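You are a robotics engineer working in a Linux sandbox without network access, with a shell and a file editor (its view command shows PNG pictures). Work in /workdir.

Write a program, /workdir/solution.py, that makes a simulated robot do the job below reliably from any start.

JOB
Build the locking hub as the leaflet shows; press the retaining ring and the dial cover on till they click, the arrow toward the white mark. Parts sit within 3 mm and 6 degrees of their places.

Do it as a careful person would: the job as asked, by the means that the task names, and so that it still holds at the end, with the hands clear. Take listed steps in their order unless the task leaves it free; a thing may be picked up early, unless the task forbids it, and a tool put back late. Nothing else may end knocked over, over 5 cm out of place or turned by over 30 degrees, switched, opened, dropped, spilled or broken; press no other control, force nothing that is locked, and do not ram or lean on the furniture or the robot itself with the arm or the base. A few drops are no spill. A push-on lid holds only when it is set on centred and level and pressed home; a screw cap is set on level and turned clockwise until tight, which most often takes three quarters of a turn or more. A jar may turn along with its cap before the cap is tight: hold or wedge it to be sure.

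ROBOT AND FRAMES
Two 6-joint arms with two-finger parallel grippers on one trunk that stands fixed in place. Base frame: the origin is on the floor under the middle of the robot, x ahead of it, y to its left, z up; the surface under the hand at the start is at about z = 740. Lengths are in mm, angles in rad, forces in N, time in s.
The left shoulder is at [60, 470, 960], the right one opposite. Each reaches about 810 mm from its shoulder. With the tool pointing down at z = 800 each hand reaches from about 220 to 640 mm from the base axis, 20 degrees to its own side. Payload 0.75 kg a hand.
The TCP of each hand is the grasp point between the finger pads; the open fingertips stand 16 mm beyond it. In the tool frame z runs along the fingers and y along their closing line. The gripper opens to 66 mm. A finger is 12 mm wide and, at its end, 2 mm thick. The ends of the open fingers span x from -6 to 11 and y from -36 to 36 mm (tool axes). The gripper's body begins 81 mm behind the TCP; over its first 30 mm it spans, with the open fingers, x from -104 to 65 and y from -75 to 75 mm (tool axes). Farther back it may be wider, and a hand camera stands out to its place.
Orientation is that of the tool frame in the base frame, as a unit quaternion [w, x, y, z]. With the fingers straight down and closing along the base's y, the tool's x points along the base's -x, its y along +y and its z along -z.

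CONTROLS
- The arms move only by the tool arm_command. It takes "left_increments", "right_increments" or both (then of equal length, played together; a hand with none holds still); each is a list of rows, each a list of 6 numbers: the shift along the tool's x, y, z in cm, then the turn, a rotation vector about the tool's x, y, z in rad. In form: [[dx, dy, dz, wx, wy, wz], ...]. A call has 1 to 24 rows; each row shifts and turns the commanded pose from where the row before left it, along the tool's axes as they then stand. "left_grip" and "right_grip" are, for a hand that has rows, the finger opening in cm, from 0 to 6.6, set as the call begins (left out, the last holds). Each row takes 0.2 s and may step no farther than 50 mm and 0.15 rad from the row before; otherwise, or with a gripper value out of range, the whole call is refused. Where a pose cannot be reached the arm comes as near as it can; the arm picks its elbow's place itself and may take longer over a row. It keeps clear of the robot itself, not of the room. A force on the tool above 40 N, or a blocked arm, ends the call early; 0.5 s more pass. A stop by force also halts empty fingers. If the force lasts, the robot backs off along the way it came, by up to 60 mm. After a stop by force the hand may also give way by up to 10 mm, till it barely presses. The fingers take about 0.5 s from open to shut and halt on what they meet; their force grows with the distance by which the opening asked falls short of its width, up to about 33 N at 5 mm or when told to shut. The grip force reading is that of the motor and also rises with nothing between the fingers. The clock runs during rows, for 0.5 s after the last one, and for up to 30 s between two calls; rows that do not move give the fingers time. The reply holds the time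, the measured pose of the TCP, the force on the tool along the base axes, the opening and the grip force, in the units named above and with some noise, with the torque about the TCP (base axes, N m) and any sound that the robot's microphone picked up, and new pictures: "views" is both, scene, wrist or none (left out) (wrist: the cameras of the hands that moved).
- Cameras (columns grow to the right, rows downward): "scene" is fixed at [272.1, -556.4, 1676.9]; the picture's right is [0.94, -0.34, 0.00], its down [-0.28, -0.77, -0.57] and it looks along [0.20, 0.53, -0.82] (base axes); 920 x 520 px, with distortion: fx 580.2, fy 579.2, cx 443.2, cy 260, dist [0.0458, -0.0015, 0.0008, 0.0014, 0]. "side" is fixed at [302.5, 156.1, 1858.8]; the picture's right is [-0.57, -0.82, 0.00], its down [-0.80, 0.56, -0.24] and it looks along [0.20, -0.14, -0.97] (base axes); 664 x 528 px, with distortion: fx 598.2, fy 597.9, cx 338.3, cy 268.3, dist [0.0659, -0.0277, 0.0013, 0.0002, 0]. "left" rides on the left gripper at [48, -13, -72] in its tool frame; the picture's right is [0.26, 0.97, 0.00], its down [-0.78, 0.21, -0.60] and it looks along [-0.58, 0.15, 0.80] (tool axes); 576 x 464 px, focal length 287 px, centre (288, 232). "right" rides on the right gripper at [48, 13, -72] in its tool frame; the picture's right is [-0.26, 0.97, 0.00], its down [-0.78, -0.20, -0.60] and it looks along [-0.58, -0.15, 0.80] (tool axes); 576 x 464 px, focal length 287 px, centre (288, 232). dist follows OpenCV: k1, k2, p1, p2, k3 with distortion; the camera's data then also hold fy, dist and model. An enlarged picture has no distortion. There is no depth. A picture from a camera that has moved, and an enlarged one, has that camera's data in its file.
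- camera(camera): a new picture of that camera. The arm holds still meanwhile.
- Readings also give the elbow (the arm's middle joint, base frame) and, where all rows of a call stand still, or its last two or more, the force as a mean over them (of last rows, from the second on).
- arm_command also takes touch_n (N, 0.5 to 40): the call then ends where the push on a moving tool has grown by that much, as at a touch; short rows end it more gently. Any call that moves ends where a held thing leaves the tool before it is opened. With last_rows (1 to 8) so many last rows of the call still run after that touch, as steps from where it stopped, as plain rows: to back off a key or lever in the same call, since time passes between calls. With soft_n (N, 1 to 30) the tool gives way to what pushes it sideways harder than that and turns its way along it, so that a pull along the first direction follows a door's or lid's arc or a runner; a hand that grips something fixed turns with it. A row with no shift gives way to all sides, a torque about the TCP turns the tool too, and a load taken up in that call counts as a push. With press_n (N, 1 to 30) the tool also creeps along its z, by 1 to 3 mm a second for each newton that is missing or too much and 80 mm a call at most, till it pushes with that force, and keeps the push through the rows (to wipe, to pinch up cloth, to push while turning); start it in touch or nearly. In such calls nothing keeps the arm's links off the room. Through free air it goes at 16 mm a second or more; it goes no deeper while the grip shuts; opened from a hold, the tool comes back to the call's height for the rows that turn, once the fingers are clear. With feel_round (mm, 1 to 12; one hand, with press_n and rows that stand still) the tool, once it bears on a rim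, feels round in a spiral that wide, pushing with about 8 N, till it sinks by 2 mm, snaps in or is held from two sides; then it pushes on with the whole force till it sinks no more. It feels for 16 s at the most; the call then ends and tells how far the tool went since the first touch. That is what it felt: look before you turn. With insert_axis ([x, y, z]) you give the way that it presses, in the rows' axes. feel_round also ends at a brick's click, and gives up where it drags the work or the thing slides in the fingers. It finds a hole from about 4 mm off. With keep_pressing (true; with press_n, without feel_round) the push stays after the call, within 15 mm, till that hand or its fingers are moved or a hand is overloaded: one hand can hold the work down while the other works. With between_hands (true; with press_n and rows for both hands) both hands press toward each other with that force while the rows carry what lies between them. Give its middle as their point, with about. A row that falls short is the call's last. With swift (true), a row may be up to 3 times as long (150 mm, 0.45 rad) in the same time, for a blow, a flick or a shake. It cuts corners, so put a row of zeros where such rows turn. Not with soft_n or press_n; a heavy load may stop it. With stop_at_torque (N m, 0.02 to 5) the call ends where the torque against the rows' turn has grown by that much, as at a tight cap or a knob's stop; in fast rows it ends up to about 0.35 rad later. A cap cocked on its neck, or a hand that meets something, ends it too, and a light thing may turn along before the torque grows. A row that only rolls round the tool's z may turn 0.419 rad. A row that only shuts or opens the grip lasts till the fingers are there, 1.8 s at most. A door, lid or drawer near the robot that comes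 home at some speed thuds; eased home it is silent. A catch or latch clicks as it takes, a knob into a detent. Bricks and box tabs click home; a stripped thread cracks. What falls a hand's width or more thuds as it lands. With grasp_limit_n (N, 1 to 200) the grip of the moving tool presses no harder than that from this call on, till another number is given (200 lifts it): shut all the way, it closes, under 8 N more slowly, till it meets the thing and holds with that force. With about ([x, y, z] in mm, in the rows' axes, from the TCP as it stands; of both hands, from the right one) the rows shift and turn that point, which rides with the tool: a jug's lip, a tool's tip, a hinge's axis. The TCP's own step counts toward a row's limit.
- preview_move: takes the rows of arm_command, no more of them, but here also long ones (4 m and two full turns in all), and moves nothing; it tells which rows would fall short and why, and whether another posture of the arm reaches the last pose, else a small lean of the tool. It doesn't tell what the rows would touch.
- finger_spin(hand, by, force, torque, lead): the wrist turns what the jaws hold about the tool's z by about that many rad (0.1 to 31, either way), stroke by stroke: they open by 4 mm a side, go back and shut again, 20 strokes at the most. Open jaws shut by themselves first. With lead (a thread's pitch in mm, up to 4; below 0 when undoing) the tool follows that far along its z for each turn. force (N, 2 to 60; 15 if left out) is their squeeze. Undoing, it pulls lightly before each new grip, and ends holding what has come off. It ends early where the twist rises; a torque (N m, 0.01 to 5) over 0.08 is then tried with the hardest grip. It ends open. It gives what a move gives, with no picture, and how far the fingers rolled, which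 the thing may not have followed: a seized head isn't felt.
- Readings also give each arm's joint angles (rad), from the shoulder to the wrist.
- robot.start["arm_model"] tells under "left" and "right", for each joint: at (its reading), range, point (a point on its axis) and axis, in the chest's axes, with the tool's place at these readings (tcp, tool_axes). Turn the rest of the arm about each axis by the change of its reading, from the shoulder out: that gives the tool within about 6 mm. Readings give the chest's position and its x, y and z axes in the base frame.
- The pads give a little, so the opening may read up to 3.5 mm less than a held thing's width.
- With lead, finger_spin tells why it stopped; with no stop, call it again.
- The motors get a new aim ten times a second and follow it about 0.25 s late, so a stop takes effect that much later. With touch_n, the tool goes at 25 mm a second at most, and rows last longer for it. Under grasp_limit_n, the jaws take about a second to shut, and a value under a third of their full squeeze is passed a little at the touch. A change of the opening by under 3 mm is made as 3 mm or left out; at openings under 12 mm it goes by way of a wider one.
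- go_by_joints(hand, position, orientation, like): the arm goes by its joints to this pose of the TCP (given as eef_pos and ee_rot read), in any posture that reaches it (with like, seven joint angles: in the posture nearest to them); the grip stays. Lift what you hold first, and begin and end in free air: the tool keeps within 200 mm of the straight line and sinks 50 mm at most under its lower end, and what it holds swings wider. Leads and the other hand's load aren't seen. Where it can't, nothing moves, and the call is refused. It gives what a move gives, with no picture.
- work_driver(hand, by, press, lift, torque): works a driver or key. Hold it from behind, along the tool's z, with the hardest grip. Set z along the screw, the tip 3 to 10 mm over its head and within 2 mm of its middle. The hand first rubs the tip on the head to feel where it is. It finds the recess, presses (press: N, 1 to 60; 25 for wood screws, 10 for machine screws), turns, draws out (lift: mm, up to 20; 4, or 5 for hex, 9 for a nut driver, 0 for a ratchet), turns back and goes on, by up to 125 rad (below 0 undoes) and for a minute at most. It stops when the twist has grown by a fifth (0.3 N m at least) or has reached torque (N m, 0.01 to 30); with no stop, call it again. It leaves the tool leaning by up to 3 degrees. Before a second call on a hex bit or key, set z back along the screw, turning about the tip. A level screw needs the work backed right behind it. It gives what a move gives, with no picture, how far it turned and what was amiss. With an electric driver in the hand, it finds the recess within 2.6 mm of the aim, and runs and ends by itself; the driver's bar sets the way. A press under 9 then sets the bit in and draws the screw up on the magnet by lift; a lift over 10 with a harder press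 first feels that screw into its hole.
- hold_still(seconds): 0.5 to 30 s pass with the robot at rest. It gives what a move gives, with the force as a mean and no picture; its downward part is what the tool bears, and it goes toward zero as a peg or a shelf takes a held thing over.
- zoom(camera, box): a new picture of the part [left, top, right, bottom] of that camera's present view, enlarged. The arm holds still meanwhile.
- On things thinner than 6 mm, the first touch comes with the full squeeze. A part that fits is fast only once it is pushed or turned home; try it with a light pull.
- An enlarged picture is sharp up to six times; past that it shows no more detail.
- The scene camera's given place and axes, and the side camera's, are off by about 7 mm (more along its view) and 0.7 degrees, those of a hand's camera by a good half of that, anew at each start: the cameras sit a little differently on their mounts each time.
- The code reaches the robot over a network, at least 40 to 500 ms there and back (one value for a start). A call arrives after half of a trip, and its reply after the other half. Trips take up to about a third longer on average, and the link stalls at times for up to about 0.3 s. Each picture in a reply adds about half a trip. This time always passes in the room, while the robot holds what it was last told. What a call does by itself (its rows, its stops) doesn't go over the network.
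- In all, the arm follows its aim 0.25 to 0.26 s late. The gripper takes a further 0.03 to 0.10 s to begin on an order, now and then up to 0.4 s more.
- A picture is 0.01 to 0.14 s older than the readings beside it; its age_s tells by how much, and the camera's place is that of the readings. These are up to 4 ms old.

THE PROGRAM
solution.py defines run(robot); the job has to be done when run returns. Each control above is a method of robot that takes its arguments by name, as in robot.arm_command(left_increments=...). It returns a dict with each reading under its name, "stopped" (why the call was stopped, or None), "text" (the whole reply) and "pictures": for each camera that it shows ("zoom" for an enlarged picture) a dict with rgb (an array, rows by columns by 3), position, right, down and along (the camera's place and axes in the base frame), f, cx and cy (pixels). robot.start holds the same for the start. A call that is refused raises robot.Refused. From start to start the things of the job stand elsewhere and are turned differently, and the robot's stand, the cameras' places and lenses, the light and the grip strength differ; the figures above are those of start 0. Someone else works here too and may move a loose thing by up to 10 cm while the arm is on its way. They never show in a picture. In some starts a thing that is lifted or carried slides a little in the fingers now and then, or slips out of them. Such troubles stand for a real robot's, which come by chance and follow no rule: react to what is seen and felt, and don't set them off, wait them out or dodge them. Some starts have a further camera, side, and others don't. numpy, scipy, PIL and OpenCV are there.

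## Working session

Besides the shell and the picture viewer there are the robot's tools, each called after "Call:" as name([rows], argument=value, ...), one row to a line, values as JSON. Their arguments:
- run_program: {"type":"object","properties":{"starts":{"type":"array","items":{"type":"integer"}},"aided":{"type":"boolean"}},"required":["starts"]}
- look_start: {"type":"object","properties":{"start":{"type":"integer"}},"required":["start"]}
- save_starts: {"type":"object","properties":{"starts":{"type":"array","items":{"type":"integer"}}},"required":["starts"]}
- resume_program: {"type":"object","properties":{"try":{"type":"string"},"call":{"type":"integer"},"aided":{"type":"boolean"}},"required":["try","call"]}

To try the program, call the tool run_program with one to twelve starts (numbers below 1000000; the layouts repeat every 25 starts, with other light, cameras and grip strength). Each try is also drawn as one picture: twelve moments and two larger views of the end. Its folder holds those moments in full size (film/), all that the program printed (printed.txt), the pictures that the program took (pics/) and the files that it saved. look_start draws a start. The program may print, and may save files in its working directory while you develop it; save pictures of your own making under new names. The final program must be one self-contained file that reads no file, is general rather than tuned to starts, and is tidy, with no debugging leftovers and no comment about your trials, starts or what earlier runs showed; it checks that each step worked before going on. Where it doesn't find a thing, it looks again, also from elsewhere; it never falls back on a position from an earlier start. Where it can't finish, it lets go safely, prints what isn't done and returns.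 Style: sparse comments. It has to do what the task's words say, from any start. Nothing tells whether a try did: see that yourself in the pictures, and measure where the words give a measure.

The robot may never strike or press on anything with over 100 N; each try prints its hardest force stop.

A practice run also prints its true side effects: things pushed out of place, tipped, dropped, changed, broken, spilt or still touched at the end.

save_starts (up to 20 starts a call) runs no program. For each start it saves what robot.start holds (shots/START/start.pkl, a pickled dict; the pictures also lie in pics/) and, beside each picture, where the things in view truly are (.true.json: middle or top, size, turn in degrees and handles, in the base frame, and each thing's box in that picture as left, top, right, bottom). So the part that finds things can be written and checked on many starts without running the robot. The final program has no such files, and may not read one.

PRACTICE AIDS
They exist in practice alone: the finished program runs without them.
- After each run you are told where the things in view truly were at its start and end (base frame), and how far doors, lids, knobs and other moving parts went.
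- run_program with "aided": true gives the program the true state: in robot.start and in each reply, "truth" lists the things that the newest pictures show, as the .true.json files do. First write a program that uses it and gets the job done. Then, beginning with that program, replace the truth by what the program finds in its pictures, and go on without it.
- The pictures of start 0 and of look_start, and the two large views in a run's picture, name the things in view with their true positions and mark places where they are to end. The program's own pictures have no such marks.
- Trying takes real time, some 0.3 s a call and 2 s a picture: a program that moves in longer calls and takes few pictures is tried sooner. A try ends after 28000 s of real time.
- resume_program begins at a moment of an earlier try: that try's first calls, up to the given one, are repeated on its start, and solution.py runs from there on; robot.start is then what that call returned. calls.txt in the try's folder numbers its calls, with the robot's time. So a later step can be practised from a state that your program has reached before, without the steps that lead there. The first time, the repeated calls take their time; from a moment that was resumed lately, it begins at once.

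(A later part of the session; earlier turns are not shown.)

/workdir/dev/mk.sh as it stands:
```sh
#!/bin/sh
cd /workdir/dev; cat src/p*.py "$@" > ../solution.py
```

Call:
run_program(starts=[1071,1072,1073,1074,1075,1076,1077,1078,1079,1080,1081,1082])

```text
start 1071: the program ran to its end; ended at 729 s after 485 calls; force stops 0; side effects: none; picture: runs/085_start1071/film.png
truly, at the start (base frame, mm): thrust washer middle [524.0, 119.0, 762.0], turned -87.0 degrees; drive gear middle [597.0, 255.0, 753.0], turned -153.0 degrees; return spring middle [289.0, -71.0, 747.0], turned 90.0 degrees; dial spring middle [421.0, 63.0, 746.0], turned -16.0 degrees; clutch ring middle [348.0, -253.0, 746.0], turned -82.0 degrees; cam cup middle [372.0, -360.0, 753.0], turned 6.0 degrees; retaining ring middle [529.0, 29.0, 762.0], turned -87.0 degrees; dial cover middle [706.0, -542.0, 766.0], turned -54.0 degrees; parts board middle [581.0, 77.0, 750.0], turned -87.0 degrees
truly, at the end (base frame, mm): thrust washer middle [560.0, -150.0, 797.0], turned -152.0 degrees; drive gear middle [560.0, -150.0, 812.0], turned 150.0 degrees; return spring middle [559.0, -150.0, 802.0], turned 60.0 degrees; dial spring middle [558.0, -151.0, 843.0], turned -31.0 degrees; clutch ring middle [560.0, -151.0, 815.0], turned -150.0 degrees; cam cup middle [559.0, -150.0, 834.0], turned 19.0 degrees; retaining ring middle [560.0, -150.0, 828.0], turned -142.0 degrees; dial cover middle [560.0, -150.0, 848.0], turned -105.0 degrees
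Trying again: the retaining ring is not in the fingers.
Trying again: the dial cover has slipped.
Trying again: the dial cover is not in the fingers.
Stopped: the arrow does not point at the white mark. Not fitted: dial cover

start 1072: the program ran to its end; ended at 677 s after 479 calls; force stops 0; side effects: none; picture: runs/085_start1072/film.png
truly, at the start (base frame, mm): thrust washer middle [549.0, 282.0, 762.0], turned -81.0 degrees; drive gear middle [336.0, 12.0, 753.0], turned -92.0 degrees; return spring middle [713.0, 281.0, 757.0], turned 64.0 degrees; dial spring middle [400.0, -115.0, 746.0], turned -136.0 degrees; clutch ring middle [542.0, -272.0, 746.0], turned -146.0 degrees; cam cup middle [548.0, -443.0, 753.0], turned -115.0 degrees; retaining ring middle [563.0, 193.0, 762.0], turned -81.0 degrees; dial cover middle [307.0, -150.0, 766.0], turned 178.0 degrees; parts board middle [610.0, 246.0, 750.0], turned -81.0 degrees
truly, at the end (base frame, mm): thrust washer middle [560.0, -50.0, 797.0], turned -120.0 degrees; drive gear middle [560.0, -50.0, 812.0], turned -90.0 degrees; return spring middle [561.0, -49.0, 802.0], turned 14.0 degrees; dial spring middle [559.0, -51.0, 843.0], turned 164.0 degrees; clutch ring middle [560.0, -50.0, 815.0], turned -150.0 degrees; cam cup middle [559.0, -50.0, 834.0], turned -101.0 degrees; retaining ring middle [560.0, -50.0, 828.0], turned -149.0 degrees; dial cover middle [560.0, -50.0, 848.0], turned -90.0 degrees; parts board middle [610.0, 246.0, 750.0], turned -81.0 degrees

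start 1073: the program ran to its end; ended at 644 s after 458 calls; force stops 0; side effects: none; picture: runs/085_start1073/film.png
truly, at the start (base frame, mm): thrust washer middle [463.0, 167.0, 762.0], turned -86.0 degrees; drive gear middle [699.0, 116.0, 753.0], turned -115.0 degrees; return spring middle [378.0, -42.0, 747.0], turned 2.0 degrees; dial spring middle [673.0, -346.0, 746.0], turned -165.0 degrees; clutch ring middle [368.0, -161.0, 746.0], turned -111.0 degrees; cam cup middle [430.0, -443.0, 753.0], turned 52.0 degrees; retaining ring middle [469.0, 77.0, 762.0], turned -86.0 degrees; dial cover middle [619.0, -477.0, 766.0], turned 40.0 degrees; parts board middle [521.0, 125.0, 750.0], turned -86.0 degrees
truly, at the end (base frame, mm): thrust washer middle [560.0, -150.0, 797.0], turned -165.0 degrees; drive gear middle [560.0, -150.0, 812.0], turned -90.0 degrees; return spring middle [560.0, -151.0, 802.0], turned -12.0 degrees; dial spring middle [559.0, -151.0, 843.0], turned -149.0 degrees; clutch ring middle [560.0, -150.0, 815.0], turned -89.0 degrees; cam cup middle [560.0, -150.0, 834.0], turned 113.0 degrees; retaining ring middle [560.0, -150.0, 828.0], turned -162.0 degrees; dial cover middle [560.0, -150.0, 848.0], turned -90.0 degrees; parts board middle [521.0, 127.0, 750.0], turned -87.0 degrees

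start 1074: the program ran to its end; ended at 575 s after 357 calls; force stops 0; side effects: none; picture: runs/085_start1074/film.png
truly, at the start (base frame, mm): thrust washer middle [554.0, 168.0, 762.0], turned -83.0 degrees; drive gear middle [718.0, 142.0, 763.0], turned 70.0 degrees; return spring middle [326.0, -12.0, 747.0], turned 125.0 degrees; dial spring middle [379.0, -107.0, 746.0], turned -16.0 degrees; clutch ring middle [386.0, -303.0, 746.0], turned -173.0 degrees; cam cup middle [510.0, -412.0, 753.0], turned -78.0 degrees; retaining ring middle [564.0, 78.0, 762.0], turned -83.0 degrees; dial cover middle [675.0, -473.0, 766.0], turned 15.0 degrees; parts board middle [613.0, 129.0, 750.0], turned -83.0 degrees
truly, at the end (base frame, mm): thrust washer middle [560.0, -150.0, 797.0], turned -155.0 degrees; drive gear middle [560.0, -150.0, 812.0], turned 89.0 degrees; return spring middle [326.0, -12.0, 747.0], turned 125.0 degrees; dial spring middle [379.0, -107.0, 746.0], turned -16.0 degrees; clutch ring middle [386.0, -303.0, 746.0], turned -173.0 degrees; cam cup middle [510.0, -412.0, 753.0], turned -78.0 degrees; retaining ring middle [556.0, -121.0, 815.0], turned -169.0 degrees; dial cover middle [675.0, -473.0, 766.0], turned 15.0 degrees
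Trying again: the retaining ring is not in the fingers.
Trying again: the retaining ring is not where it was.
Stopped: the retaining ring was not found. Not fitted: retaining ring, return spring, clutch ring, cam cup, dial spring, dial cover

start 1075: the program ran to its end; ended at 708 s after 493 calls; force stops 0; side effects: none; picture: runs/085_start1075/film.png
truly, at the start (base frame, mm): thrust washer middle [539.0, 275.0, 762.0], turned -65.0 degrees; drive gear middle [576.0, 365.0, 759.0], turned -170.0 degrees; return spring middle [374.0, -3.0, 747.0], turned -129.0 degrees; dial spring middle [412.0, -87.0, 746.0], turned -127.0 degrees; clutch ring middle [498.0, -266.0, 746.0], turned 100.0 degrees; cam cup middle [380.0, -301.0, 753.0], turned -125.0 degrees; retaining ring middle [577.0, 193.0, 762.0], turned -65.0 degrees; dial cover middle [652.0, -325.0, 766.0], turned -162.0 degrees; parts board middle [608.0, 257.0, 750.0], turned -65.0 degrees
truly, at the end (base frame, mm): thrust washer middle [560.0, -50.0, 797.0], turned -167.0 degrees; drive gear middle [560.0, -50.0, 812.0], turned 150.0 degrees; return spring middle [559.0, -49.0, 802.0], turned -143.0 degrees; dial spring middle [560.0, -49.0, 843.0], turned -111.0 degrees; cam cup middle [560.0, -50.0, 834.0], turned -168.0 degrees; retaining ring middle [560.0, -50.0, 828.0], turned -169.0 degrees; dial cover middle [560.0, -50.0, 848.0], turned -89.0 degrees; parts board middle [608.0, 257.0, 750.0], turned -65.0 degrees

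start 1076: the program ran to its end; ended at 612 s after 452 calls; force stops 0; side effects: none; picture: runs/085_start1076/film.png
truly, at the start (base frame, mm): thrust washer middle [538.0, 194.0, 762.0], turned -122.0 degrees; drive gear middle [413.0, -60.0, 753.0], turned -6.0 degrees; return spring middle [602.0, 124.0, 757.0], turned -60.0 degrees; dial spring middle [414.0, -241.0, 746.0], turned -20.0 degrees; clutch ring middle [640.0, -363.0, 746.0], turned -23.0 degrees; cam cup middle [334.0, -390.0, 753.0], turned -8.0 degrees; retaining ring middle [491.0, 117.0, 762.0], turned -122.0 degrees; dial cover middle [617.0, -504.0, 766.0], turned 25.0 degrees
truly, at the end (base frame, mm): thrust washer middle [560.0, -150.0, 797.0], turned -179.0 degrees; drive gear middle [560.0, -150.0, 812.0], turned -30.0 degrees; return spring middle [560.0, -151.0, 802.0], turned -89.0 degrees; dial spring middle [560.0, -149.0, 843.0], turned -15.0 degrees; clutch ring middle [560.0, -150.0, 815.0], turned -30.0 degrees; cam cup middle [560.0, -149.0, 834.0], turned -33.0 degrees; retaining ring middle [560.0, -150.0, 828.0], turned -146.0 degrees; dial cover middle [560.0, -150.0, 848.0], turned -91.0 degrees

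start 1077: the program ran to its end; ended at 620 s after 484 calls; force stops 0; side effects: none; picture: runs/085_start1077/film.png
truly, at the start (base frame, mm): thrust washer middle [486.0, 193.0, 762.0], turned -111.0 degrees; drive gear middle [638.0, 89.0, 759.0], turned -133.0 degrees; return spring middle [365.0, -49.0, 747.0], turned 149.0 degrees; dial spring middle [453.0, -337.0, 746.0], turned 101.0 degrees; clutch ring middle [590.0, -312.0, 746.0], turned -13.0 degrees; cam cup middle [355.0, -214.0, 753.0], turned 49.0 degrees; retaining ring middle [453.0, 109.0, 762.0], turned -111.0 degrees; dial cover middle [537.0, -441.0, 766.0], turned 73.0 degrees; parts board middle [521.0, 131.0, 750.0], turned -111.0 degrees
truly, at the end (base frame, mm): thrust washer middle [560.0, -150.0, 797.0], turned -163.0 degrees; drive gear middle [560.0, -150.0, 812.0], turned 90.0 degrees; return spring middle [561.0, -149.0, 802.0], turned 127.0 degrees; dial spring middle [560.0, -150.0, 843.0], turned 124.0 degrees; clutch ring middle [560.0, -150.0, 815.0], turned -31.0 degrees; cam cup middle [559.0, -150.0, 834.0], turned 59.0 degrees; retaining ring middle [560.0, -150.0, 828.0], turned -163.0 degrees; dial cover middle [560.0, -150.0, 848.0], turned -89.0 degrees; parts board middle [521.0, 131.0, 750.0], turned -111.0 degrees
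Trying again: the clutch ring is not in the fingers.

start 1078: the program ran to its end; ended at 461 s after 392 calls; force stops 0; side effects: none; picture: runs/085_start1078/film.png
truly, at the start (base frame, mm): thrust washer middle [523.0, 71.0, 762.0], turned -83.0 degrees; drive gear middle [406.0, -128.0, 753.0], turned 116.0 degrees; return spring middle [353.0, 12.0, 747.0], turned -168.0 degrees; dial spring middle [523.0, -398.0, 746.0], turned 65.0 degrees; clutch ring middle [345.0, -238.0, 746.0], turned 179.0 degrees; cam cup middle [605.0, -485.0, 753.0], turned 164.0 degrees; retaining ring middle [534.0, -19.0, 762.0], turned -83.0 degrees; dial cover middle [405.0, -434.0, 766.0], turned -98.0 degrees; parts board middle [583.0, 33.0, 750.0], turned -83.0 degrees
truly, at the end (base frame, mm): thrust washer middle [560.0, -250.0, 797.0], turned -147.0 degrees; drive gear middle [560.0, -250.0, 812.0], turned 90.0 degrees; return spring middle [559.0, -251.0, 802.0], turned 147.0 degrees; dial spring middle [559.0, -250.0, 843.0], turned 81.0 degrees; clutch ring middle [560.0, -250.0, 815.0], turned 150.0 degrees; cam cup middle [560.0, -250.0, 834.0], turned -179.0 degrees; retaining ring middle [560.0, -250.0, 828.0], turned -76.0 degrees; dial cover middle [560.0, -250.0, 848.0], turned -90.0 degrees

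start 1079: the program ran to its end; ended at 891 s after 583 calls; force stops 0; side effects: none; picture: runs/085_start1079/film.png
truly, at the start (base frame, mm): thrust washer middle [505.0, 244.0, 762.0], turned -87.0 degrees; drive gear middle [378.0, 22.0, 753.0], turned -101.0 degrees; return spring middle [679.0, 237.0, 755.0], turned 79.0 degrees; dial spring middle [324.0, -343.0, 746.0], turned 118.0 degrees; clutch ring middle [522.0, -273.0, 746.0], turned -159.0 degrees; cam cup middle [328.0, -188.0, 753.0], turned 54.0 degrees; retaining ring middle [510.0, 155.0, 762.0], turned -87.0 degrees; dial cover middle [701.0, -312.0, 766.0], turned 91.0 degrees; parts board middle [563.0, 203.0, 750.0], turned -87.0 degrees
truly, at the end (base frame, mm): thrust washer middle [560.0, -49.0, 797.0], turned -170.0 degrees; drive gear middle [560.0, -50.0, 812.0], turned -90.0 degrees; return spring middle [560.0, -49.0, 802.0], turned -82.0 degrees; dial spring middle [560.0, -50.0, 843.0], turned -135.0 degrees; clutch ring middle [560.0, -50.0, 815.0], turned -150.0 degrees; retaining ring middle [560.0, -50.0, 828.0], turned -124.0 degrees; dial cover middle [560.0, -50.0, 848.0], turned -90.0 degrees; parts board middle [563.0, 203.0, 750.0], turned -87.0 degrees
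Trying again: the drive gear is not in the fingers.
Trying again: the retaining ring is not in the fingers.

start 1080: the program ran to its end; ended at 661 s after 465 calls; force stops 0; side effects: none; picture: runs/085_start1080/film.png
truly, at the start (base frame, mm): thrust washer middle [461.0, 218.0, 762.0], turned -65.0 degrees; drive gear middle [662.0, 199.0, 761.0], turned 129.0 degrees; return spring middle [355.0, 4.0, 747.0], turned -169.0 degrees; dial spring middle [368.0, -238.0, 746.0], turned 57.0 degrees; clutch ring middle [640.0, -336.0, 746.0], turned -153.0 degrees; cam cup middle [347.0, -129.0, 753.0], turned 129.0 degrees; retaining ring middle [499.0, 136.0, 762.0], turned -65.0 degrees; dial cover middle [456.0, -375.0, 766.0], turned 138.0 degrees; parts board middle [530.0, 200.0, 750.0], turned -65.0 degrees
truly, at the end (base frame, mm): thrust washer middle [560.0, -100.0, 797.0], turned -148.0 degrees; drive gear middle [560.0, -100.0, 812.0], turned 150.0 degrees; return spring middle [561.0, -100.0, 802.0], turned 177.0 degrees; dial spring middle [560.0, -100.0, 843.0], turned 117.0 degrees; clutch ring middle [560.0, -100.0, 815.0], turned -150.0 degrees; cam cup middle [560.0, -101.0, 834.0], turned 99.0 degrees; retaining ring middle [560.0, -100.0, 828.0], turned -119.0 degrees; dial cover middle [560.0, -100.0, 848.0], turned -90.0 degrees; parts board middle [530.0, 200.0, 750.0], turned -65.0 degrees
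Trying again: the drive gear is not where it was.

start 1081: the program ran to its end; ended at 574 s after 441 calls; force stops 0; side effects: none; picture: runs/085_start1081/film.png
truly, at the start (base frame, mm): thrust washer middle [426.0, 168.0, 762.0], turned -84.0 degrees; drive gear middle [496.0, 215.0, 763.0], turned -9.0 degrees; return spring middle [404.0, -171.0, 747.0], turned -51.0 degrees; dial spring middle [500.0, -498.0, 746.0], turned 70.0 degrees; clutch ring middle [672.0, -354.0, 746.0], turned 54.0 degrees; cam cup middle [346.0, -330.0, 753.0], turned -74.0 degrees; retaining ring middle [436.0, 79.0, 762.0], turned -84.0 degrees; dial cover middle [508.0, -370.0, 766.0], turned -118.0 degrees; parts board middle [486.0, 129.0, 750.0], turned -84.0 degrees
truly, at the end (base frame, mm): thrust washer middle [560.0, -150.0, 797.0], turned -165.0 degrees; drive gear middle [560.0, -150.0, 812.0], turned -90.0 degrees; return spring middle [559.0, -149.0, 802.0], turned -70.0 degrees; dial spring middle [558.0, -151.0, 843.0], turned 97.0 degrees; clutch ring middle [560.0, -150.0, 815.0], turned 90.0 degrees; cam cup middle [559.0, -150.0, 834.0], turned -108.0 degrees; retaining ring middle [560.0, -150.0, 828.0], turned -164.0 degrees; dial cover middle [560.0, -150.0, 848.0], turned -90.0 degrees; parts board middle [485.0, 130.0, 750.0], turned -84.0 degrees

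start 1082: the program ran to its end; ended at 703 s after 518 calls; force stops 0; side effects: none; picture: runs/085_start1082/film.png
truly, at the start (base frame, mm): thrust washer middle [467.0, 229.0, 762.0], turned -87.0 degrees; drive gear middle [406.0, 143.0, 760.0], turned 2.0 degrees; return spring middle [664.0, 148.0, 752.0], turned 119.0 degrees; dial spring middle [326.0, 29.0, 746.0], turned -53.0 degrees; clutch ring middle [589.0, -293.0, 746.0], turned 37.0 degrees; cam cup middle [445.0, -265.0, 753.0], turned -178.0 degrees; retaining ring middle [472.0, 139.0, 762.0], turned -87.0 degrees; dial cover middle [550.0, -443.0, 766.0], turned 157.0 degrees; parts board middle [525.0, 187.0, 750.0], turned -87.0 degrees
truly, at the end (base frame, mm): thrust washer middle [560.0, -50.0, 797.0], turned -172.0 degrees; drive gear middle [560.0, -49.0, 812.0], turned -30.0 degrees; return spring middle [561.0, -50.0, 802.0], turned -146.0 degrees; dial spring middle [560.0, -50.0, 843.0], turned -79.0 degrees; clutch ring middle [560.0, -50.0, 815.0], turned 30.0 degrees; cam cup middle [561.0, -50.0, 834.0], turned 156.0 degrees; retaining ring middle [560.0, -50.0, 828.0], turned -155.0 degrees; dial cover middle [560.0, -50.0, 848.0], turned -90.0 degrees; parts board middle [525.0, 189.0, 750.0], turned -87.0 degrees
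```

View /workdir/runs/085_start1071/film.png

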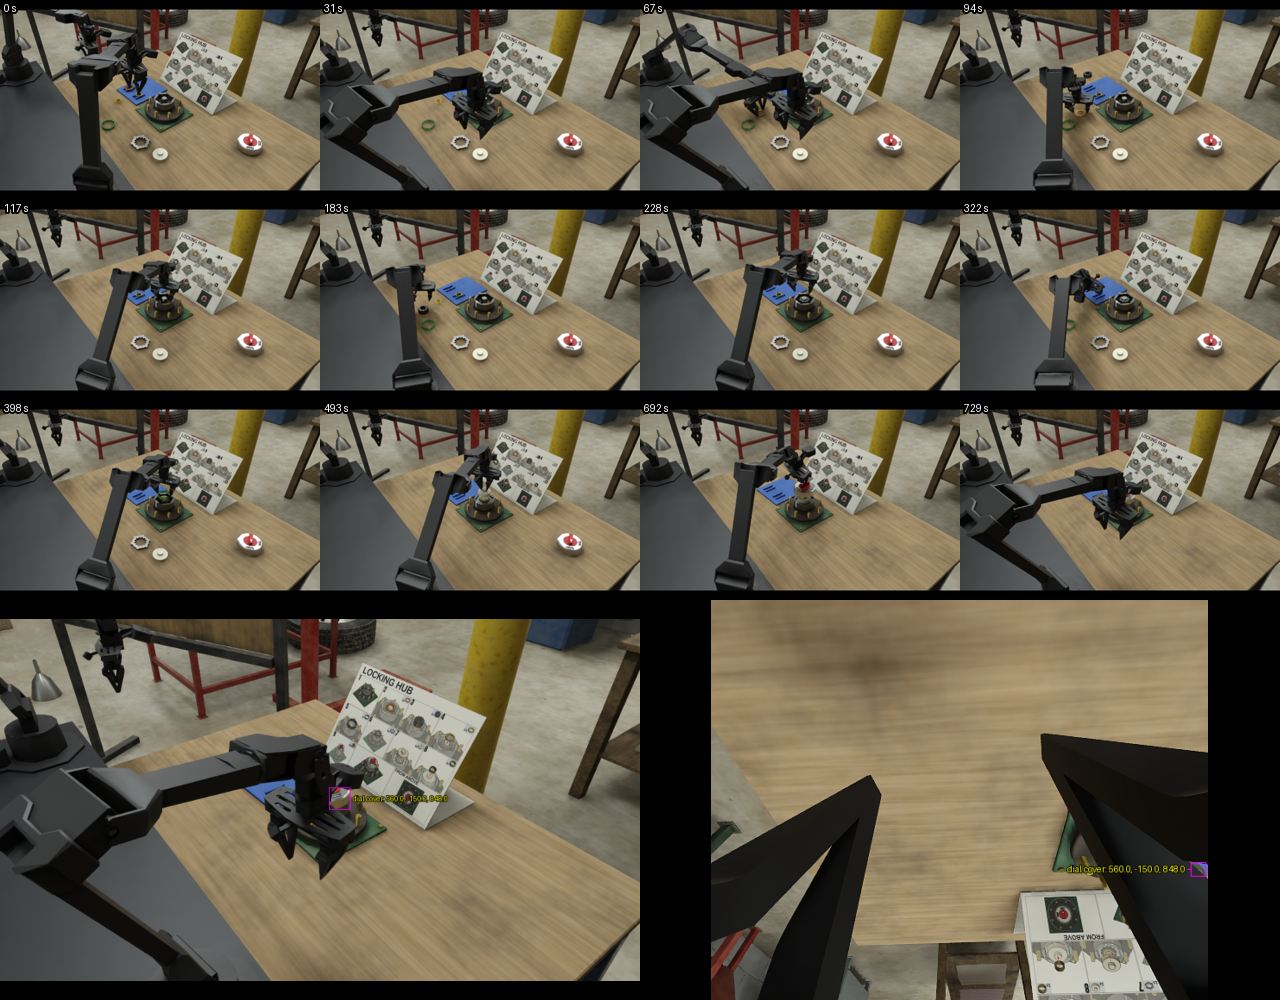

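View /workdir/runs/085_start1074/film.png

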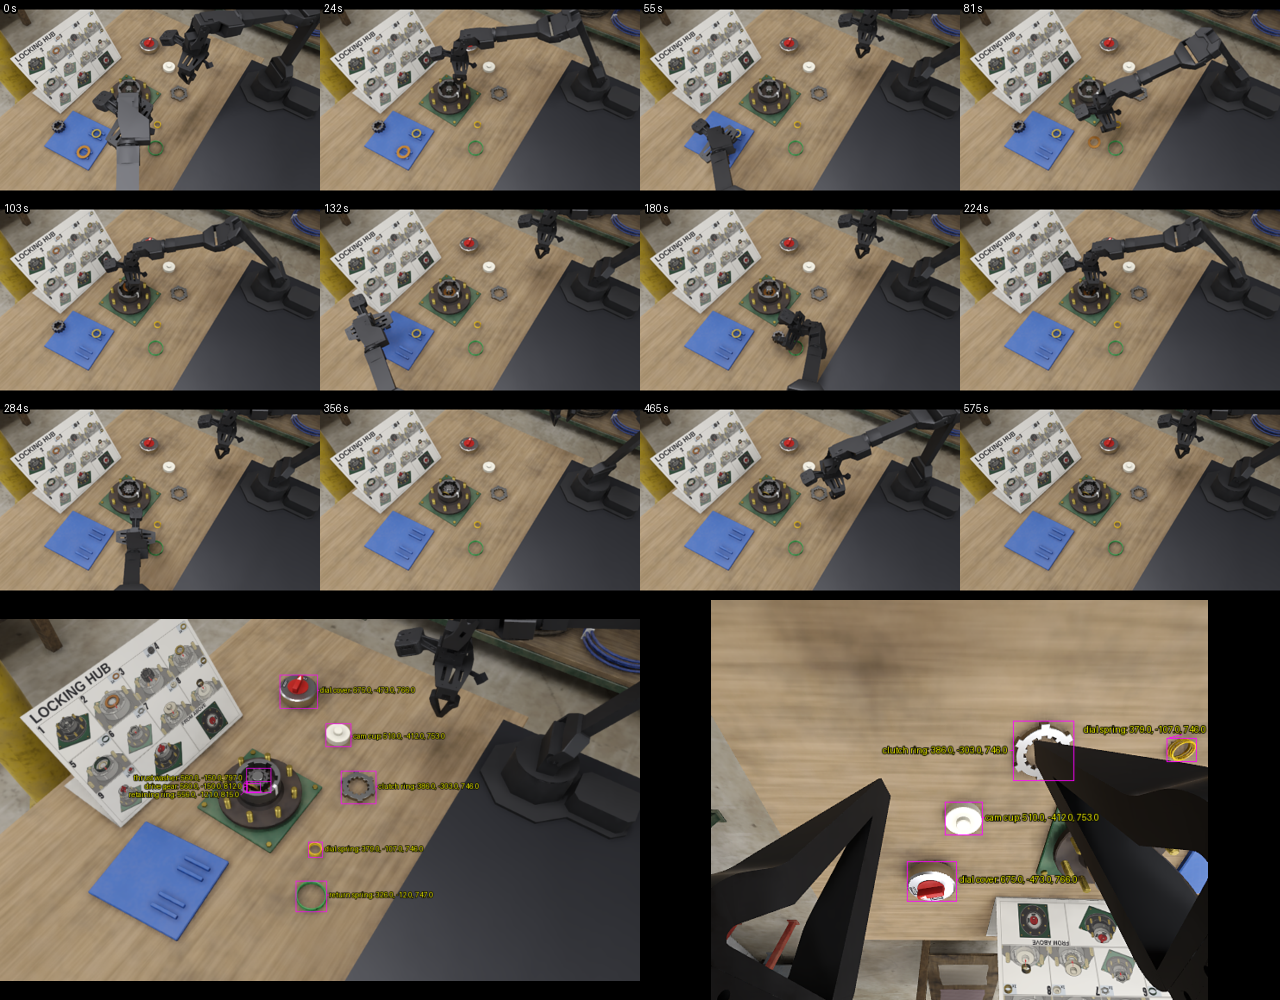

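```bash
cd /workdir/runs && tail -75 085_start1071/calls.txt | cut -c1-170; ls 085_start1071/pics | tail -20; ls 085_start1071
```

```text
411 597.0 s arm_command
412 598.1 s arm_command
413 599.2 s arm_command
414 599.4 s zoom
415 600.9 s arm_command
416 603.0 s arm_command
417 603.2 s zoom
418 609.0 s arm_command
419 614.6 s arm_command
420 617.3 s arm_command
421 617.5 s zoom
422 623.0 s arm_command
423 624.5 s arm_command
424 630.0 s arm_command
425 631.8 s arm_command
426 632.0 s zoom
427 632.3 s zoom
428 632.6 s zoom
429 633.0 s zoom
430 633.3 s zoom
431 633.6 s zoom
432 644.6 s arm_command
433 644.8 s zoom
434 652.2 s arm_command
435 657.7 s arm_command
436 660.1 s arm_command
437 660.3 s zoom
438 664.6 s arm_command
439 666.2 s arm_command
440 666.4 s zoom
441 667.7 s arm_command
442 668.9 s arm_command
443 670.0 s arm_command
444 671.1 s arm_command
445 672.2 s arm_command
446 673.3 s arm_command
447 674.5 s arm_command
448 675.6 s arm_command
449 675.8 s zoom
450 677.1 s arm_command
451 678.2 s arm_command
452 679.3 s arm_command
453 680.4 s arm_command
454 681.5 s arm_command
455 682.7 s arm_command
456 682.9 s zoom
457 684.1 s arm_command
458 685.7 s arm_command
459 685.9 s zoom
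460 691.5 s arm_command
461 691.7 s zoom
462 694.9 s arm_command
463 696.0 s arm_command
464 697.1 s arm_command
465 698.3 s arm_command
466 699.4 s arm_command
467 699.6 s zoom
468 701.2 s arm_command
469 702.3 s arm_command
470 703.4 s arm_command
471 704.5 s arm_command
472 705.7 s arm_command
473 706.8 s arm_command
474 707.9 s arm_command
475 709.0 s arm_command
476 710.1 s arm_command
477 710.4 s zoom
478 712.3 s arm_command
479 713.8 s arm_command
480 715.8 s arm_command
481 717.5 s arm_command
482 721.6 s arm_command
483 722.9 s arm_command
484 723.1 s zoom
485 728.6 s arm_command
479_zoom.json
479_zoom.png
484_zoom.json
484_zoom.png
487_zoom.json
487_zoom.png
496_zoom.json
496_zoom.png
503_zoom.json
503_zoom.png
506_zoom.json
506_zoom.png
509_zoom.json
509_zoom.png
515_zoom.json
515_zoom.png
525_zoom.json
525_zoom.png
532_zoom.json
532_zoom.png
calls.txt
film
film.png
pics
printed.txt
solution.py
```

```bash
cd /workdir/runs/085_start1071/pics && ls *.png | tail -24 | tr '\n' ' '; python3 - <<'E'
from PIL import Image, ImageDraw
import glob
fs=sorted(glob.glob('*.png'))
fs=fs[-20:-17]+fs[-11:]
W=Image.new('RGB',(400*5,320*3))
for i,f in enumerate(fs):
    im=Image.open(f).convert('RGB'); im.thumbnail((400,320)); ImageDraw.Draw(im).text((4,4),f,fill='yellow'); W.paste(im,(400*(i%5),320*(i//5)))
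W.save('/workdir/dev/m1071.png')
E
```

```text
439_zoom.png 441_zoom.png 443_zoom.png 448_zoom.png 453_zoom.png 459_zoom.png 462_zoom.png 467_zoom.png 472_zoom.png 473_zoom.png 474_zoom.png 475_zoom.png 476_zoom.png 477_zoom.png 479_zoom.png 484_zoom.png 487_zoom.png 496_zoom.png 503_zoom.png 506_zoom.png 509_zoom.png 515_zoom.png 525_zoom.png 532_zoom.png 
```

View /workdir/dev/m1071.png

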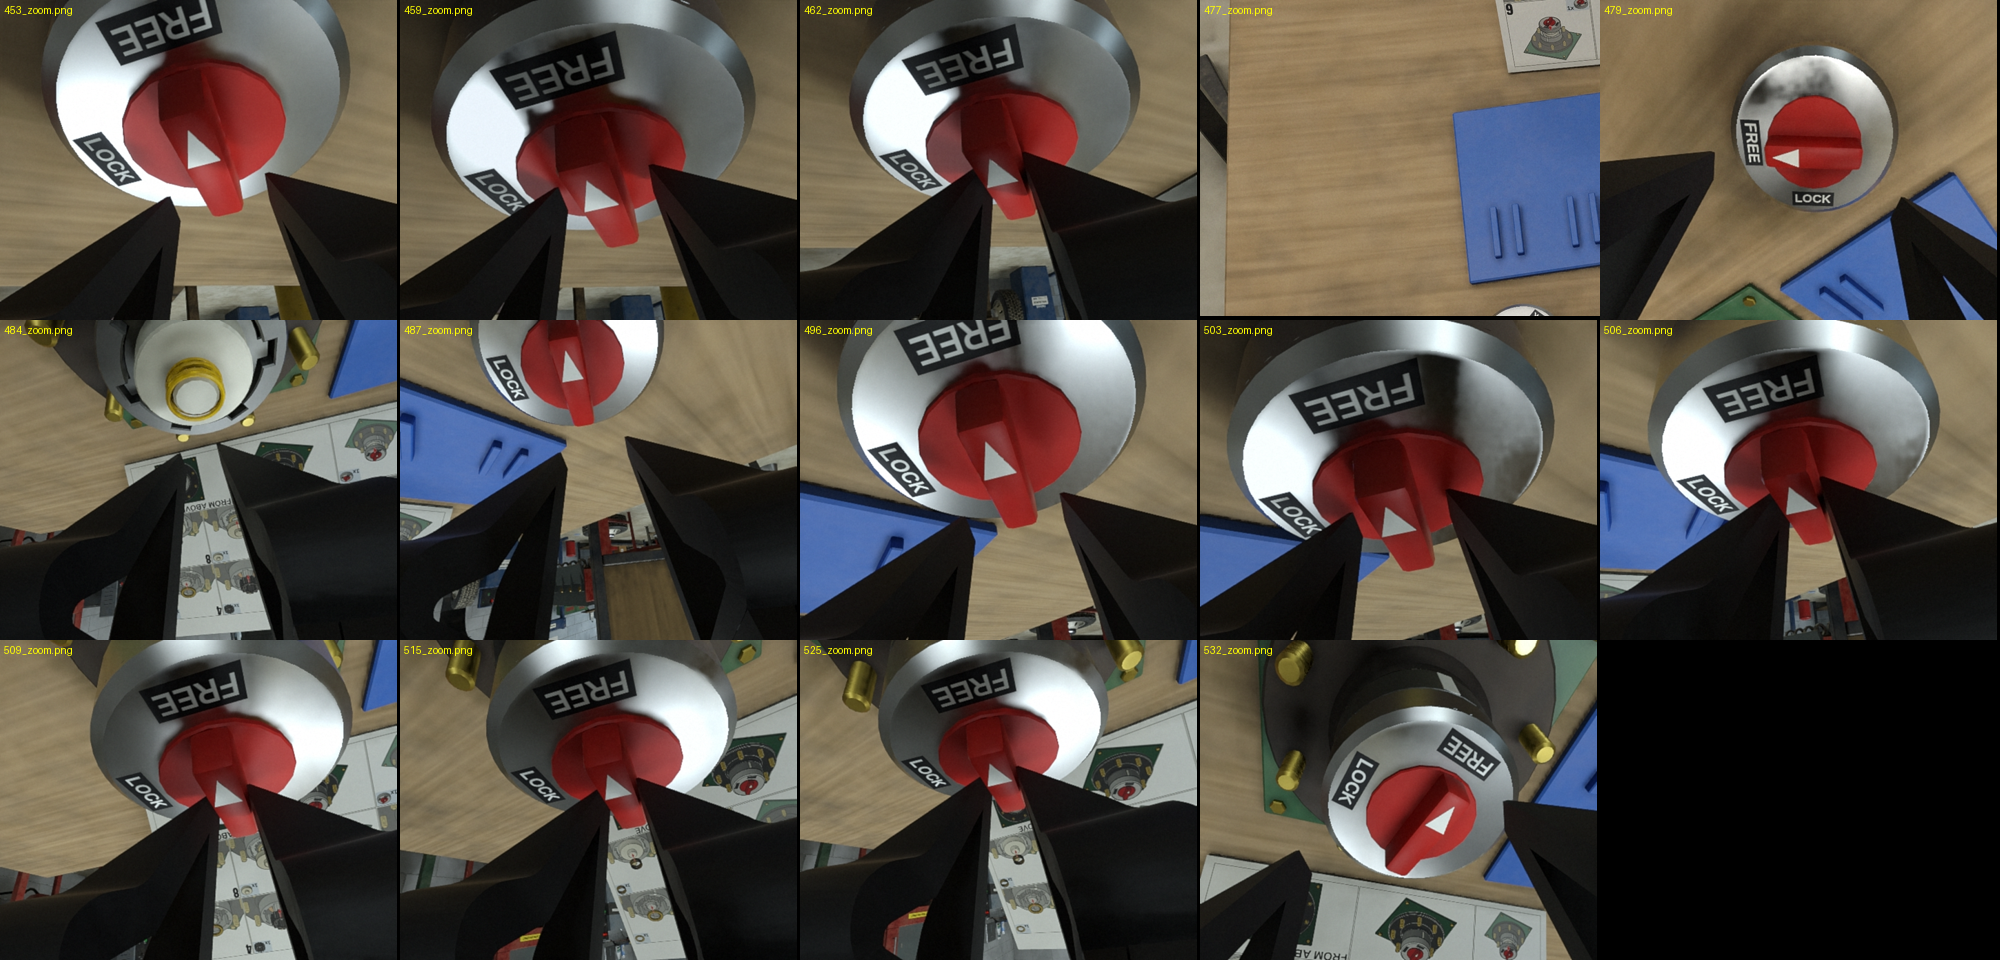

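```bash
cd /workdir/dev && cat dbg.py; ./mk.sh dbg.py; cat brief.sh
```

```text
import pickle,functools,time,os,traceback
np.set_printoptions(precision=2,suppress=True,linewidth=170)
_VIS=[];_S={'n':0,'job':None,'calls':0}
_NAMES={id(v):k for k,v in list(globals().items()) if isinstance(v,Shape)}
def _log(*a):
    with open('log.txt','a') as f: print(*a,file=f)
_loc=View.locate
def _locate(self,shape,guess,reach,spread,others=(),**k):
    t=time.time();s,m=_loc(self,shape,guess,reach,spread,others,**k)
    if not hasattr(self,'png'): self.png=cv2.imencode('.jpg',self.image.astype(np.uint8),[1,98,cv2.IMWRITE_JPEG_SAMPLING_FACTOR,cv2.IMWRITE_JPEG_SAMPLING_FACTOR_444])[1]
    d={a:b for a,b in self.__dict__.items() if a not in('image','clear','cache')};d['clear']=np.packbits(self.clear)
    with open('vis.pkl','ab') as f: pickle.dump(dict(view=d,shape=_NAMES[id(shape)],guess=guess,reach=reach,spread=spread,others=[(_NAMES[id(a)],b) for a,b in others],k=k,score=s,place=m,call=_S['calls']),f)
    if 'mute' in _S: _S['mute'].append('%.2f'%s);_S['n']+=1;return s,m
    _log('   v%d %s r%g %.2f'%(_S['n'],_NAMES[id(shape)],reach,s),m[:3,3].round(1),'d',(m-guess)[:3,3].round(1),'tilt',(m[:2,2]/DEG).round(1),'yaw %.1f %.1fs'%(heading(m)/DEG,time.time()-t));_S['n']+=1
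    return s,m
View.locate=_locate
def _wrap(cls,name,post=None):
    f=getattr(cls,name)
    def g(self,*a,**k):
        if post is None: _log('%d'%_S['calls'],name,*[getattr(x,'name',getattr(x,'side','')) for x in a])
        c=_S['calls'];r=f(self,*a,**k)
        if post: _log('  %d'%_S['calls'],name,'(%d)'%(_S['calls']-c),post(self,r,*a))
        return r
    setattr(cls,name,g)
def _pose(m): return '%s tilt %s yaw %.1f'%(m[:3,3].round(1),(m[:2,2]/DEG).round(1),heading(m)/DEG)
_wrap(Job,'see_seat',lambda s,r,p:'None' if r is None else _pose(r))
_print=print
def print(*a,**k):
    _print(*a,**k)
    if not k: _log(_S['calls'],'PRINT',*a)
for _n in ('pick','put_down','insert','push','recover','survey','fit','find','withdraw'):
    if hasattr(Job,_n): _wrap(Job,_n)
def _surv(s,r,*a):
    if s.hub is None: return 'no hub'
    T=s.robot.truth;return 'hub %s board %d '%(s.hub[:3,3].round(),len(s.board))+' '.join('%s %s'%(p.name.split()[0],None if p.place is None else (p.place[:2,3]-(T[p.name]['centre'][:2] if p.name in T else 0)).round()) for p in s.parts)
_wrap(Job,'survey',_surv)
_spot=Scout.spot
def _sp(s,*a):
    _S['mute']=[];r=_spot(s,*a);m=_S.pop('mute');_S.setdefault('sp',[]).append('%s %s'%(_NAMES[id(a[0])],'/'.join(m)))
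    return r
Scout.spot=_sp
_rum=Scout.rummage
def _ru(s,*a):
    _S['mute']=[];r=_rum(s,*a);m=_S.pop('mute');_log('  %d rummage'%_S['calls'],_S['n'],a[2],sorted(m)[-4:],None if r is None else _pose(r))
    return r
Scout.rummage=_ru
_mb=Scout.map_board
def _mbb(s,v): _mb(s,v);_log('  spot',_S['n'],*_S.pop('sp',[]))
Scout.map_board=_mbb
def _watch(s,r):
    p=s.right.held[0];t=s.robot.truth.get(p.name)
    if t:
        m=s.hub@r;sh=p.shape;c=apply(m,(0,0,(sh.tubes[:,5].max()-sh.height)/2));ray=c-apply(s.right.at,(48,13,-72))
        with open('bias.txt','a') as f: print(p.name.replace(' ','_'),*(c-s.hub[:3,3]).round(2),*t['centre'],*ray.round(1),file=f)
    return _pose(r)
_wrap(Job,'watch',_watch)
_wrap(Planner,'plan',lambda s,r,p:'None' if r[1] is None else '%s lean %.0f q %s spot %s'%(r[0].side+' wall'*int(p.straddles(r[1])),np.arccos(-r[1][2,2])/DEG,r[0].inverse(r[0].aimed(p.place@r[1])),None if r[2] is None else r[2][:2,3]))
_wrap(Hand,'calibrate',lambda s,r,*a:s.mount)
_TR=[]
_de=Hand.descend;_st=Arm.steer
def _descend(s,g,*a,**k):
    _S['g']=g;_TR[:]=['%.1f,%.1f,%.0f'%tuple(-s.offset(g))];_S['quiet']=1;r=_de(s,g,*a,**k);_S['quiet']=0
    _log('  %d descend'%_S['calls'],r,' '.join(_TR));s.robot.flush();return r
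def _steer(s,*a):
    _st(s,*a);_TR.append('%.1f,%.1f,%.0f'%tuple(-s.offset(_S['g']))+('(F%.0f)'%s.force[2] if s.force[2]>4.5 else ''))
Hand.descend=_descend;Arm.steer=_steer
_wrap(Arm,'press',lambda s,r,f:'%s F %s at %s %s'%(f,s.mean_force(),s.tool[:3,3],s.reply['stopped']))
_wrap(Arm,'grip',lambda s,r,w:'%.0f -> %.1f'%(w,s.width))
class _Robot:
    def __init__(s,r): s.r=r;s.start=r.start;s.Refused=r.Refused;s.now={};s.truth={t['name']:t for t in _things(r.start)}
    def flush(s):
        for t in s.now.values():
            o=s.truth.get(t['name']);k=lambda t:(t.get('centre',t.get('middle')),t.get('yaw'),t.get('tilt'))
            if o and k(o)!=k(t): _log('      T',t['name'],*k(t))
            s.truth[t['name']]=t
    def __getattr__(s,n):
        def f(**k):
            _S['calls']+=1;r=getattr(s.r,n)(**k)
            for l in r['text'].split('\n'):
                if any(w in l for w in('sound','click','thud','heard','stopped in','fell short','left the','short')): _log('  %d !!'%_S['calls'],l[:230])
            s.now.update({t['name']:t for t in _things(r)})
            if not _S.get('quiet'): s.flush()
            return r
        return f
def _things(r):
    t=r.get('truth') or []
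    return t.get('things',[]) if isinstance(t,dict) else t
def _save(job):
    r=job.right.reply if job.right.reply['time_s']>=job.hands['left'].reply['time_s'] else job.hands['left'].reply
    J={k:v for k,v in job.__dict__.items() if k not in('robot','right','hands','parts','done','survey')}
    d=dict(v2=1,J=J,done=len(job.done),calls=_S['calls'],parts=[(p.place,p.ways is ACROSS_RAILS) for p in job.parts],start=job.robot.start,
           hands={s:{k:v for k,v in h.__dict__.items() if k in('aim','sag','mount')} for s,h in job.hands.items()})
    pickle.dump(d,open('state_%d.pkl'%_S['calls'],'wb'))
_fit=Job.fit
def _fit2(s,p):
    if p is s.parts[len(s.done)]: _save(s)
    return _fit(s,p)
Job.fit=_fit2
_init=Scout.__init__
def _init2(s,robot):
    d=_S.get('state')
    if d is None: return _init(s,robot)
    now=robot.start;robot.start=d['start'];_init(s,robot);s.__dict__.update(d['J']);s.done=s.parts[:d['done']];_S['calls']=d['calls']
    for p,(m,r) in zip(s.parts,d['parts']):
        p.place=m
        if r: p.ways=ACROSS_RAILS
    for k,h in s.hands.items():
        h.read(now);h.__dict__.update(d['hands'][k])
        if _CFG.get('lost'): h.aim=h.q.copy()
        if not d.get('v2'): F=pose(turn=(0,np.pi-0.3,0));h.sag=F@h.sag@F.T;s.hub_sag=F@s.hub_sag@F.T if k=='right' else s.hub_sag
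    if _CFG.get('lost'): p=s.parts[d['done']];p.place=None;p.let_go=s.right.at
    sv=s.survey
    def once(*a): s.survey=sv
    s.survey=once
Scout.__init__=_init2
import json
_CFG=json.load(open('/workdir/dev/cfg.json'))
_run=run
def run(robot):
    if _CFG.get('noside'): robot.start['pictures'].pop('side',None)
    if _CFG.get('exec'): exec(open('/workdir/dev/'+_CFG['exec']).read(),globals())
    if robot.start['time_s']>0: _S['state']=pickle.load(open(open('/workdir/dev/resume.txt').read().strip(),'rb'))
    try: _run(_Robot(robot))
    except Exception: _log(traceback.format_exc());print(traceback.format_exc()[-400:])
_wrap(Planner,'hook',lambda s,r,p:'None' if r[0] is None else 'q %s lean %.0f end %s'%(s.right.inverse(s.right.aimed(p.place@r[0])),np.arccos(-(p.place@r[0])[2,2])/DEG,r[1][-1]))
_so=Job.slide_out;_see=Scout.see
def _slide(s,p):
    _S['slide']=1
    try: return _so(s,p)
    finally: _S['slide']=0
def _see2(s,h,p,*a,**k):
    _see(s,h,p,*a,**k)
    if _S.get('slide'): _log('   TIP',apply(h.at,FINGERTIP)-p.place[:3,3],'q',h.q,'aim',h.aim,'F',h.force.round(),'lag',(h.forward(h.aim)[0]-h.tool)[:3,3].round())
Job.slide_out=_slide;Scout.see=_see2
#!/bin/bash
# brief.sh RUNPREFIX [fromline]: main lines of a log
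for d in /workdir/runs/$1*; do echo "== $d"; grep -E '^[0-9]+ |plan|!!|watch|see_seat|press|descend False|survey|Error|Failed|Again' $d/log.txt | sed -E 's/descend False.* ([^ ]+ [^ ]+ [^ ]+)$/descend False .. \1/' | cut -c1-${W:-150}; done
```

Call:
run_program(starts=[1071,1074], aided=true)

```text
start 1071: the program ran to its end; ended at 624 s after 448 calls; force stops 0; side effects: none; picture: runs/086_start1071/film.png
truly, at the start (base frame, mm): thrust washer middle [524.0, 119.0, 762.0], turned -87.0 degrees; drive gear middle [597.0, 255.0, 753.0], turned -153.0 degrees; return spring middle [289.0, -71.0, 747.0], turned 90.0 degrees; dial spring middle [421.0, 63.0, 746.0], turned -16.0 degrees; clutch ring middle [348.0, -253.0, 746.0], turned -82.0 degrees; cam cup middle [372.0, -360.0, 753.0], turned 6.0 degrees; retaining ring middle [529.0, 29.0, 762.0], turned -87.0 degrees; dial cover middle [706.0, -542.0, 766.0], turned -54.0 degrees; parts board middle [581.0, 77.0, 750.0], turned -87.0 degrees
truly, at the end (base frame, mm): thrust washer middle [560.0, -150.0, 797.0], turned -154.0 degrees; drive gear middle [560.0, -150.0, 812.0], turned 150.0 degrees; return spring middle [560.0, -150.0, 802.0], turned 63.0 degrees; dial spring middle [559.0, -151.0, 843.0], turned -31.0 degrees; clutch ring middle [560.0, -150.0, 815.0], turned -150.0 degrees; cam cup middle [559.0, -150.0, 834.0], turned 18.0 degrees; retaining ring middle [560.0, -150.0, 828.0], turned -133.0 degrees; dial cover middle [560.0, -150.0, 848.0], turned -92.0 degrees

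start 1074: the program ran to its end; ended at 701 s after 524 calls; force stops 0; side effects: none; picture: runs/086_start1074/film.png
truly, at the start (base frame, mm): thrust washer middle [554.0, 168.0, 762.0], turned -83.0 degrees; drive gear middle [718.0, 142.0, 763.0], turned 70.0 degrees; return spring middle [326.0, -12.0, 747.0], turned 125.0 degrees; dial spring middle [379.0, -107.0, 746.0], turned -16.0 degrees; clutch ring middle [386.0, -303.0, 746.0], turned -173.0 degrees; cam cup middle [510.0, -412.0, 753.0], turned -78.0 degrees; retaining ring middle [564.0, 78.0, 762.0], turned -83.0 degrees; dial cover middle [675.0, -473.0, 766.0], turned 15.0 degrees; parts board middle [613.0, 129.0, 750.0], turned -83.0 degrees
truly, at the end (base frame, mm): thrust washer middle [560.0, -150.0, 797.0], turned -152.0 degrees; drive gear middle [560.0, -150.0, 812.0], turned 30.0 degrees; return spring middle [560.0, -151.0, 802.0], turned 105.0 degrees; clutch ring middle [560.0, -151.0, 815.0], turned -150.0 degrees; cam cup middle [560.0, -150.0, 834.0], turned -56.0 degrees; retaining ring middle [560.0, -150.0, 828.0], turned -169.0 degrees; dial cover middle [560.0, -150.0, 848.0], turned -90.0 degrees
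Trying again: the thrust washer is not in the fingers.
```

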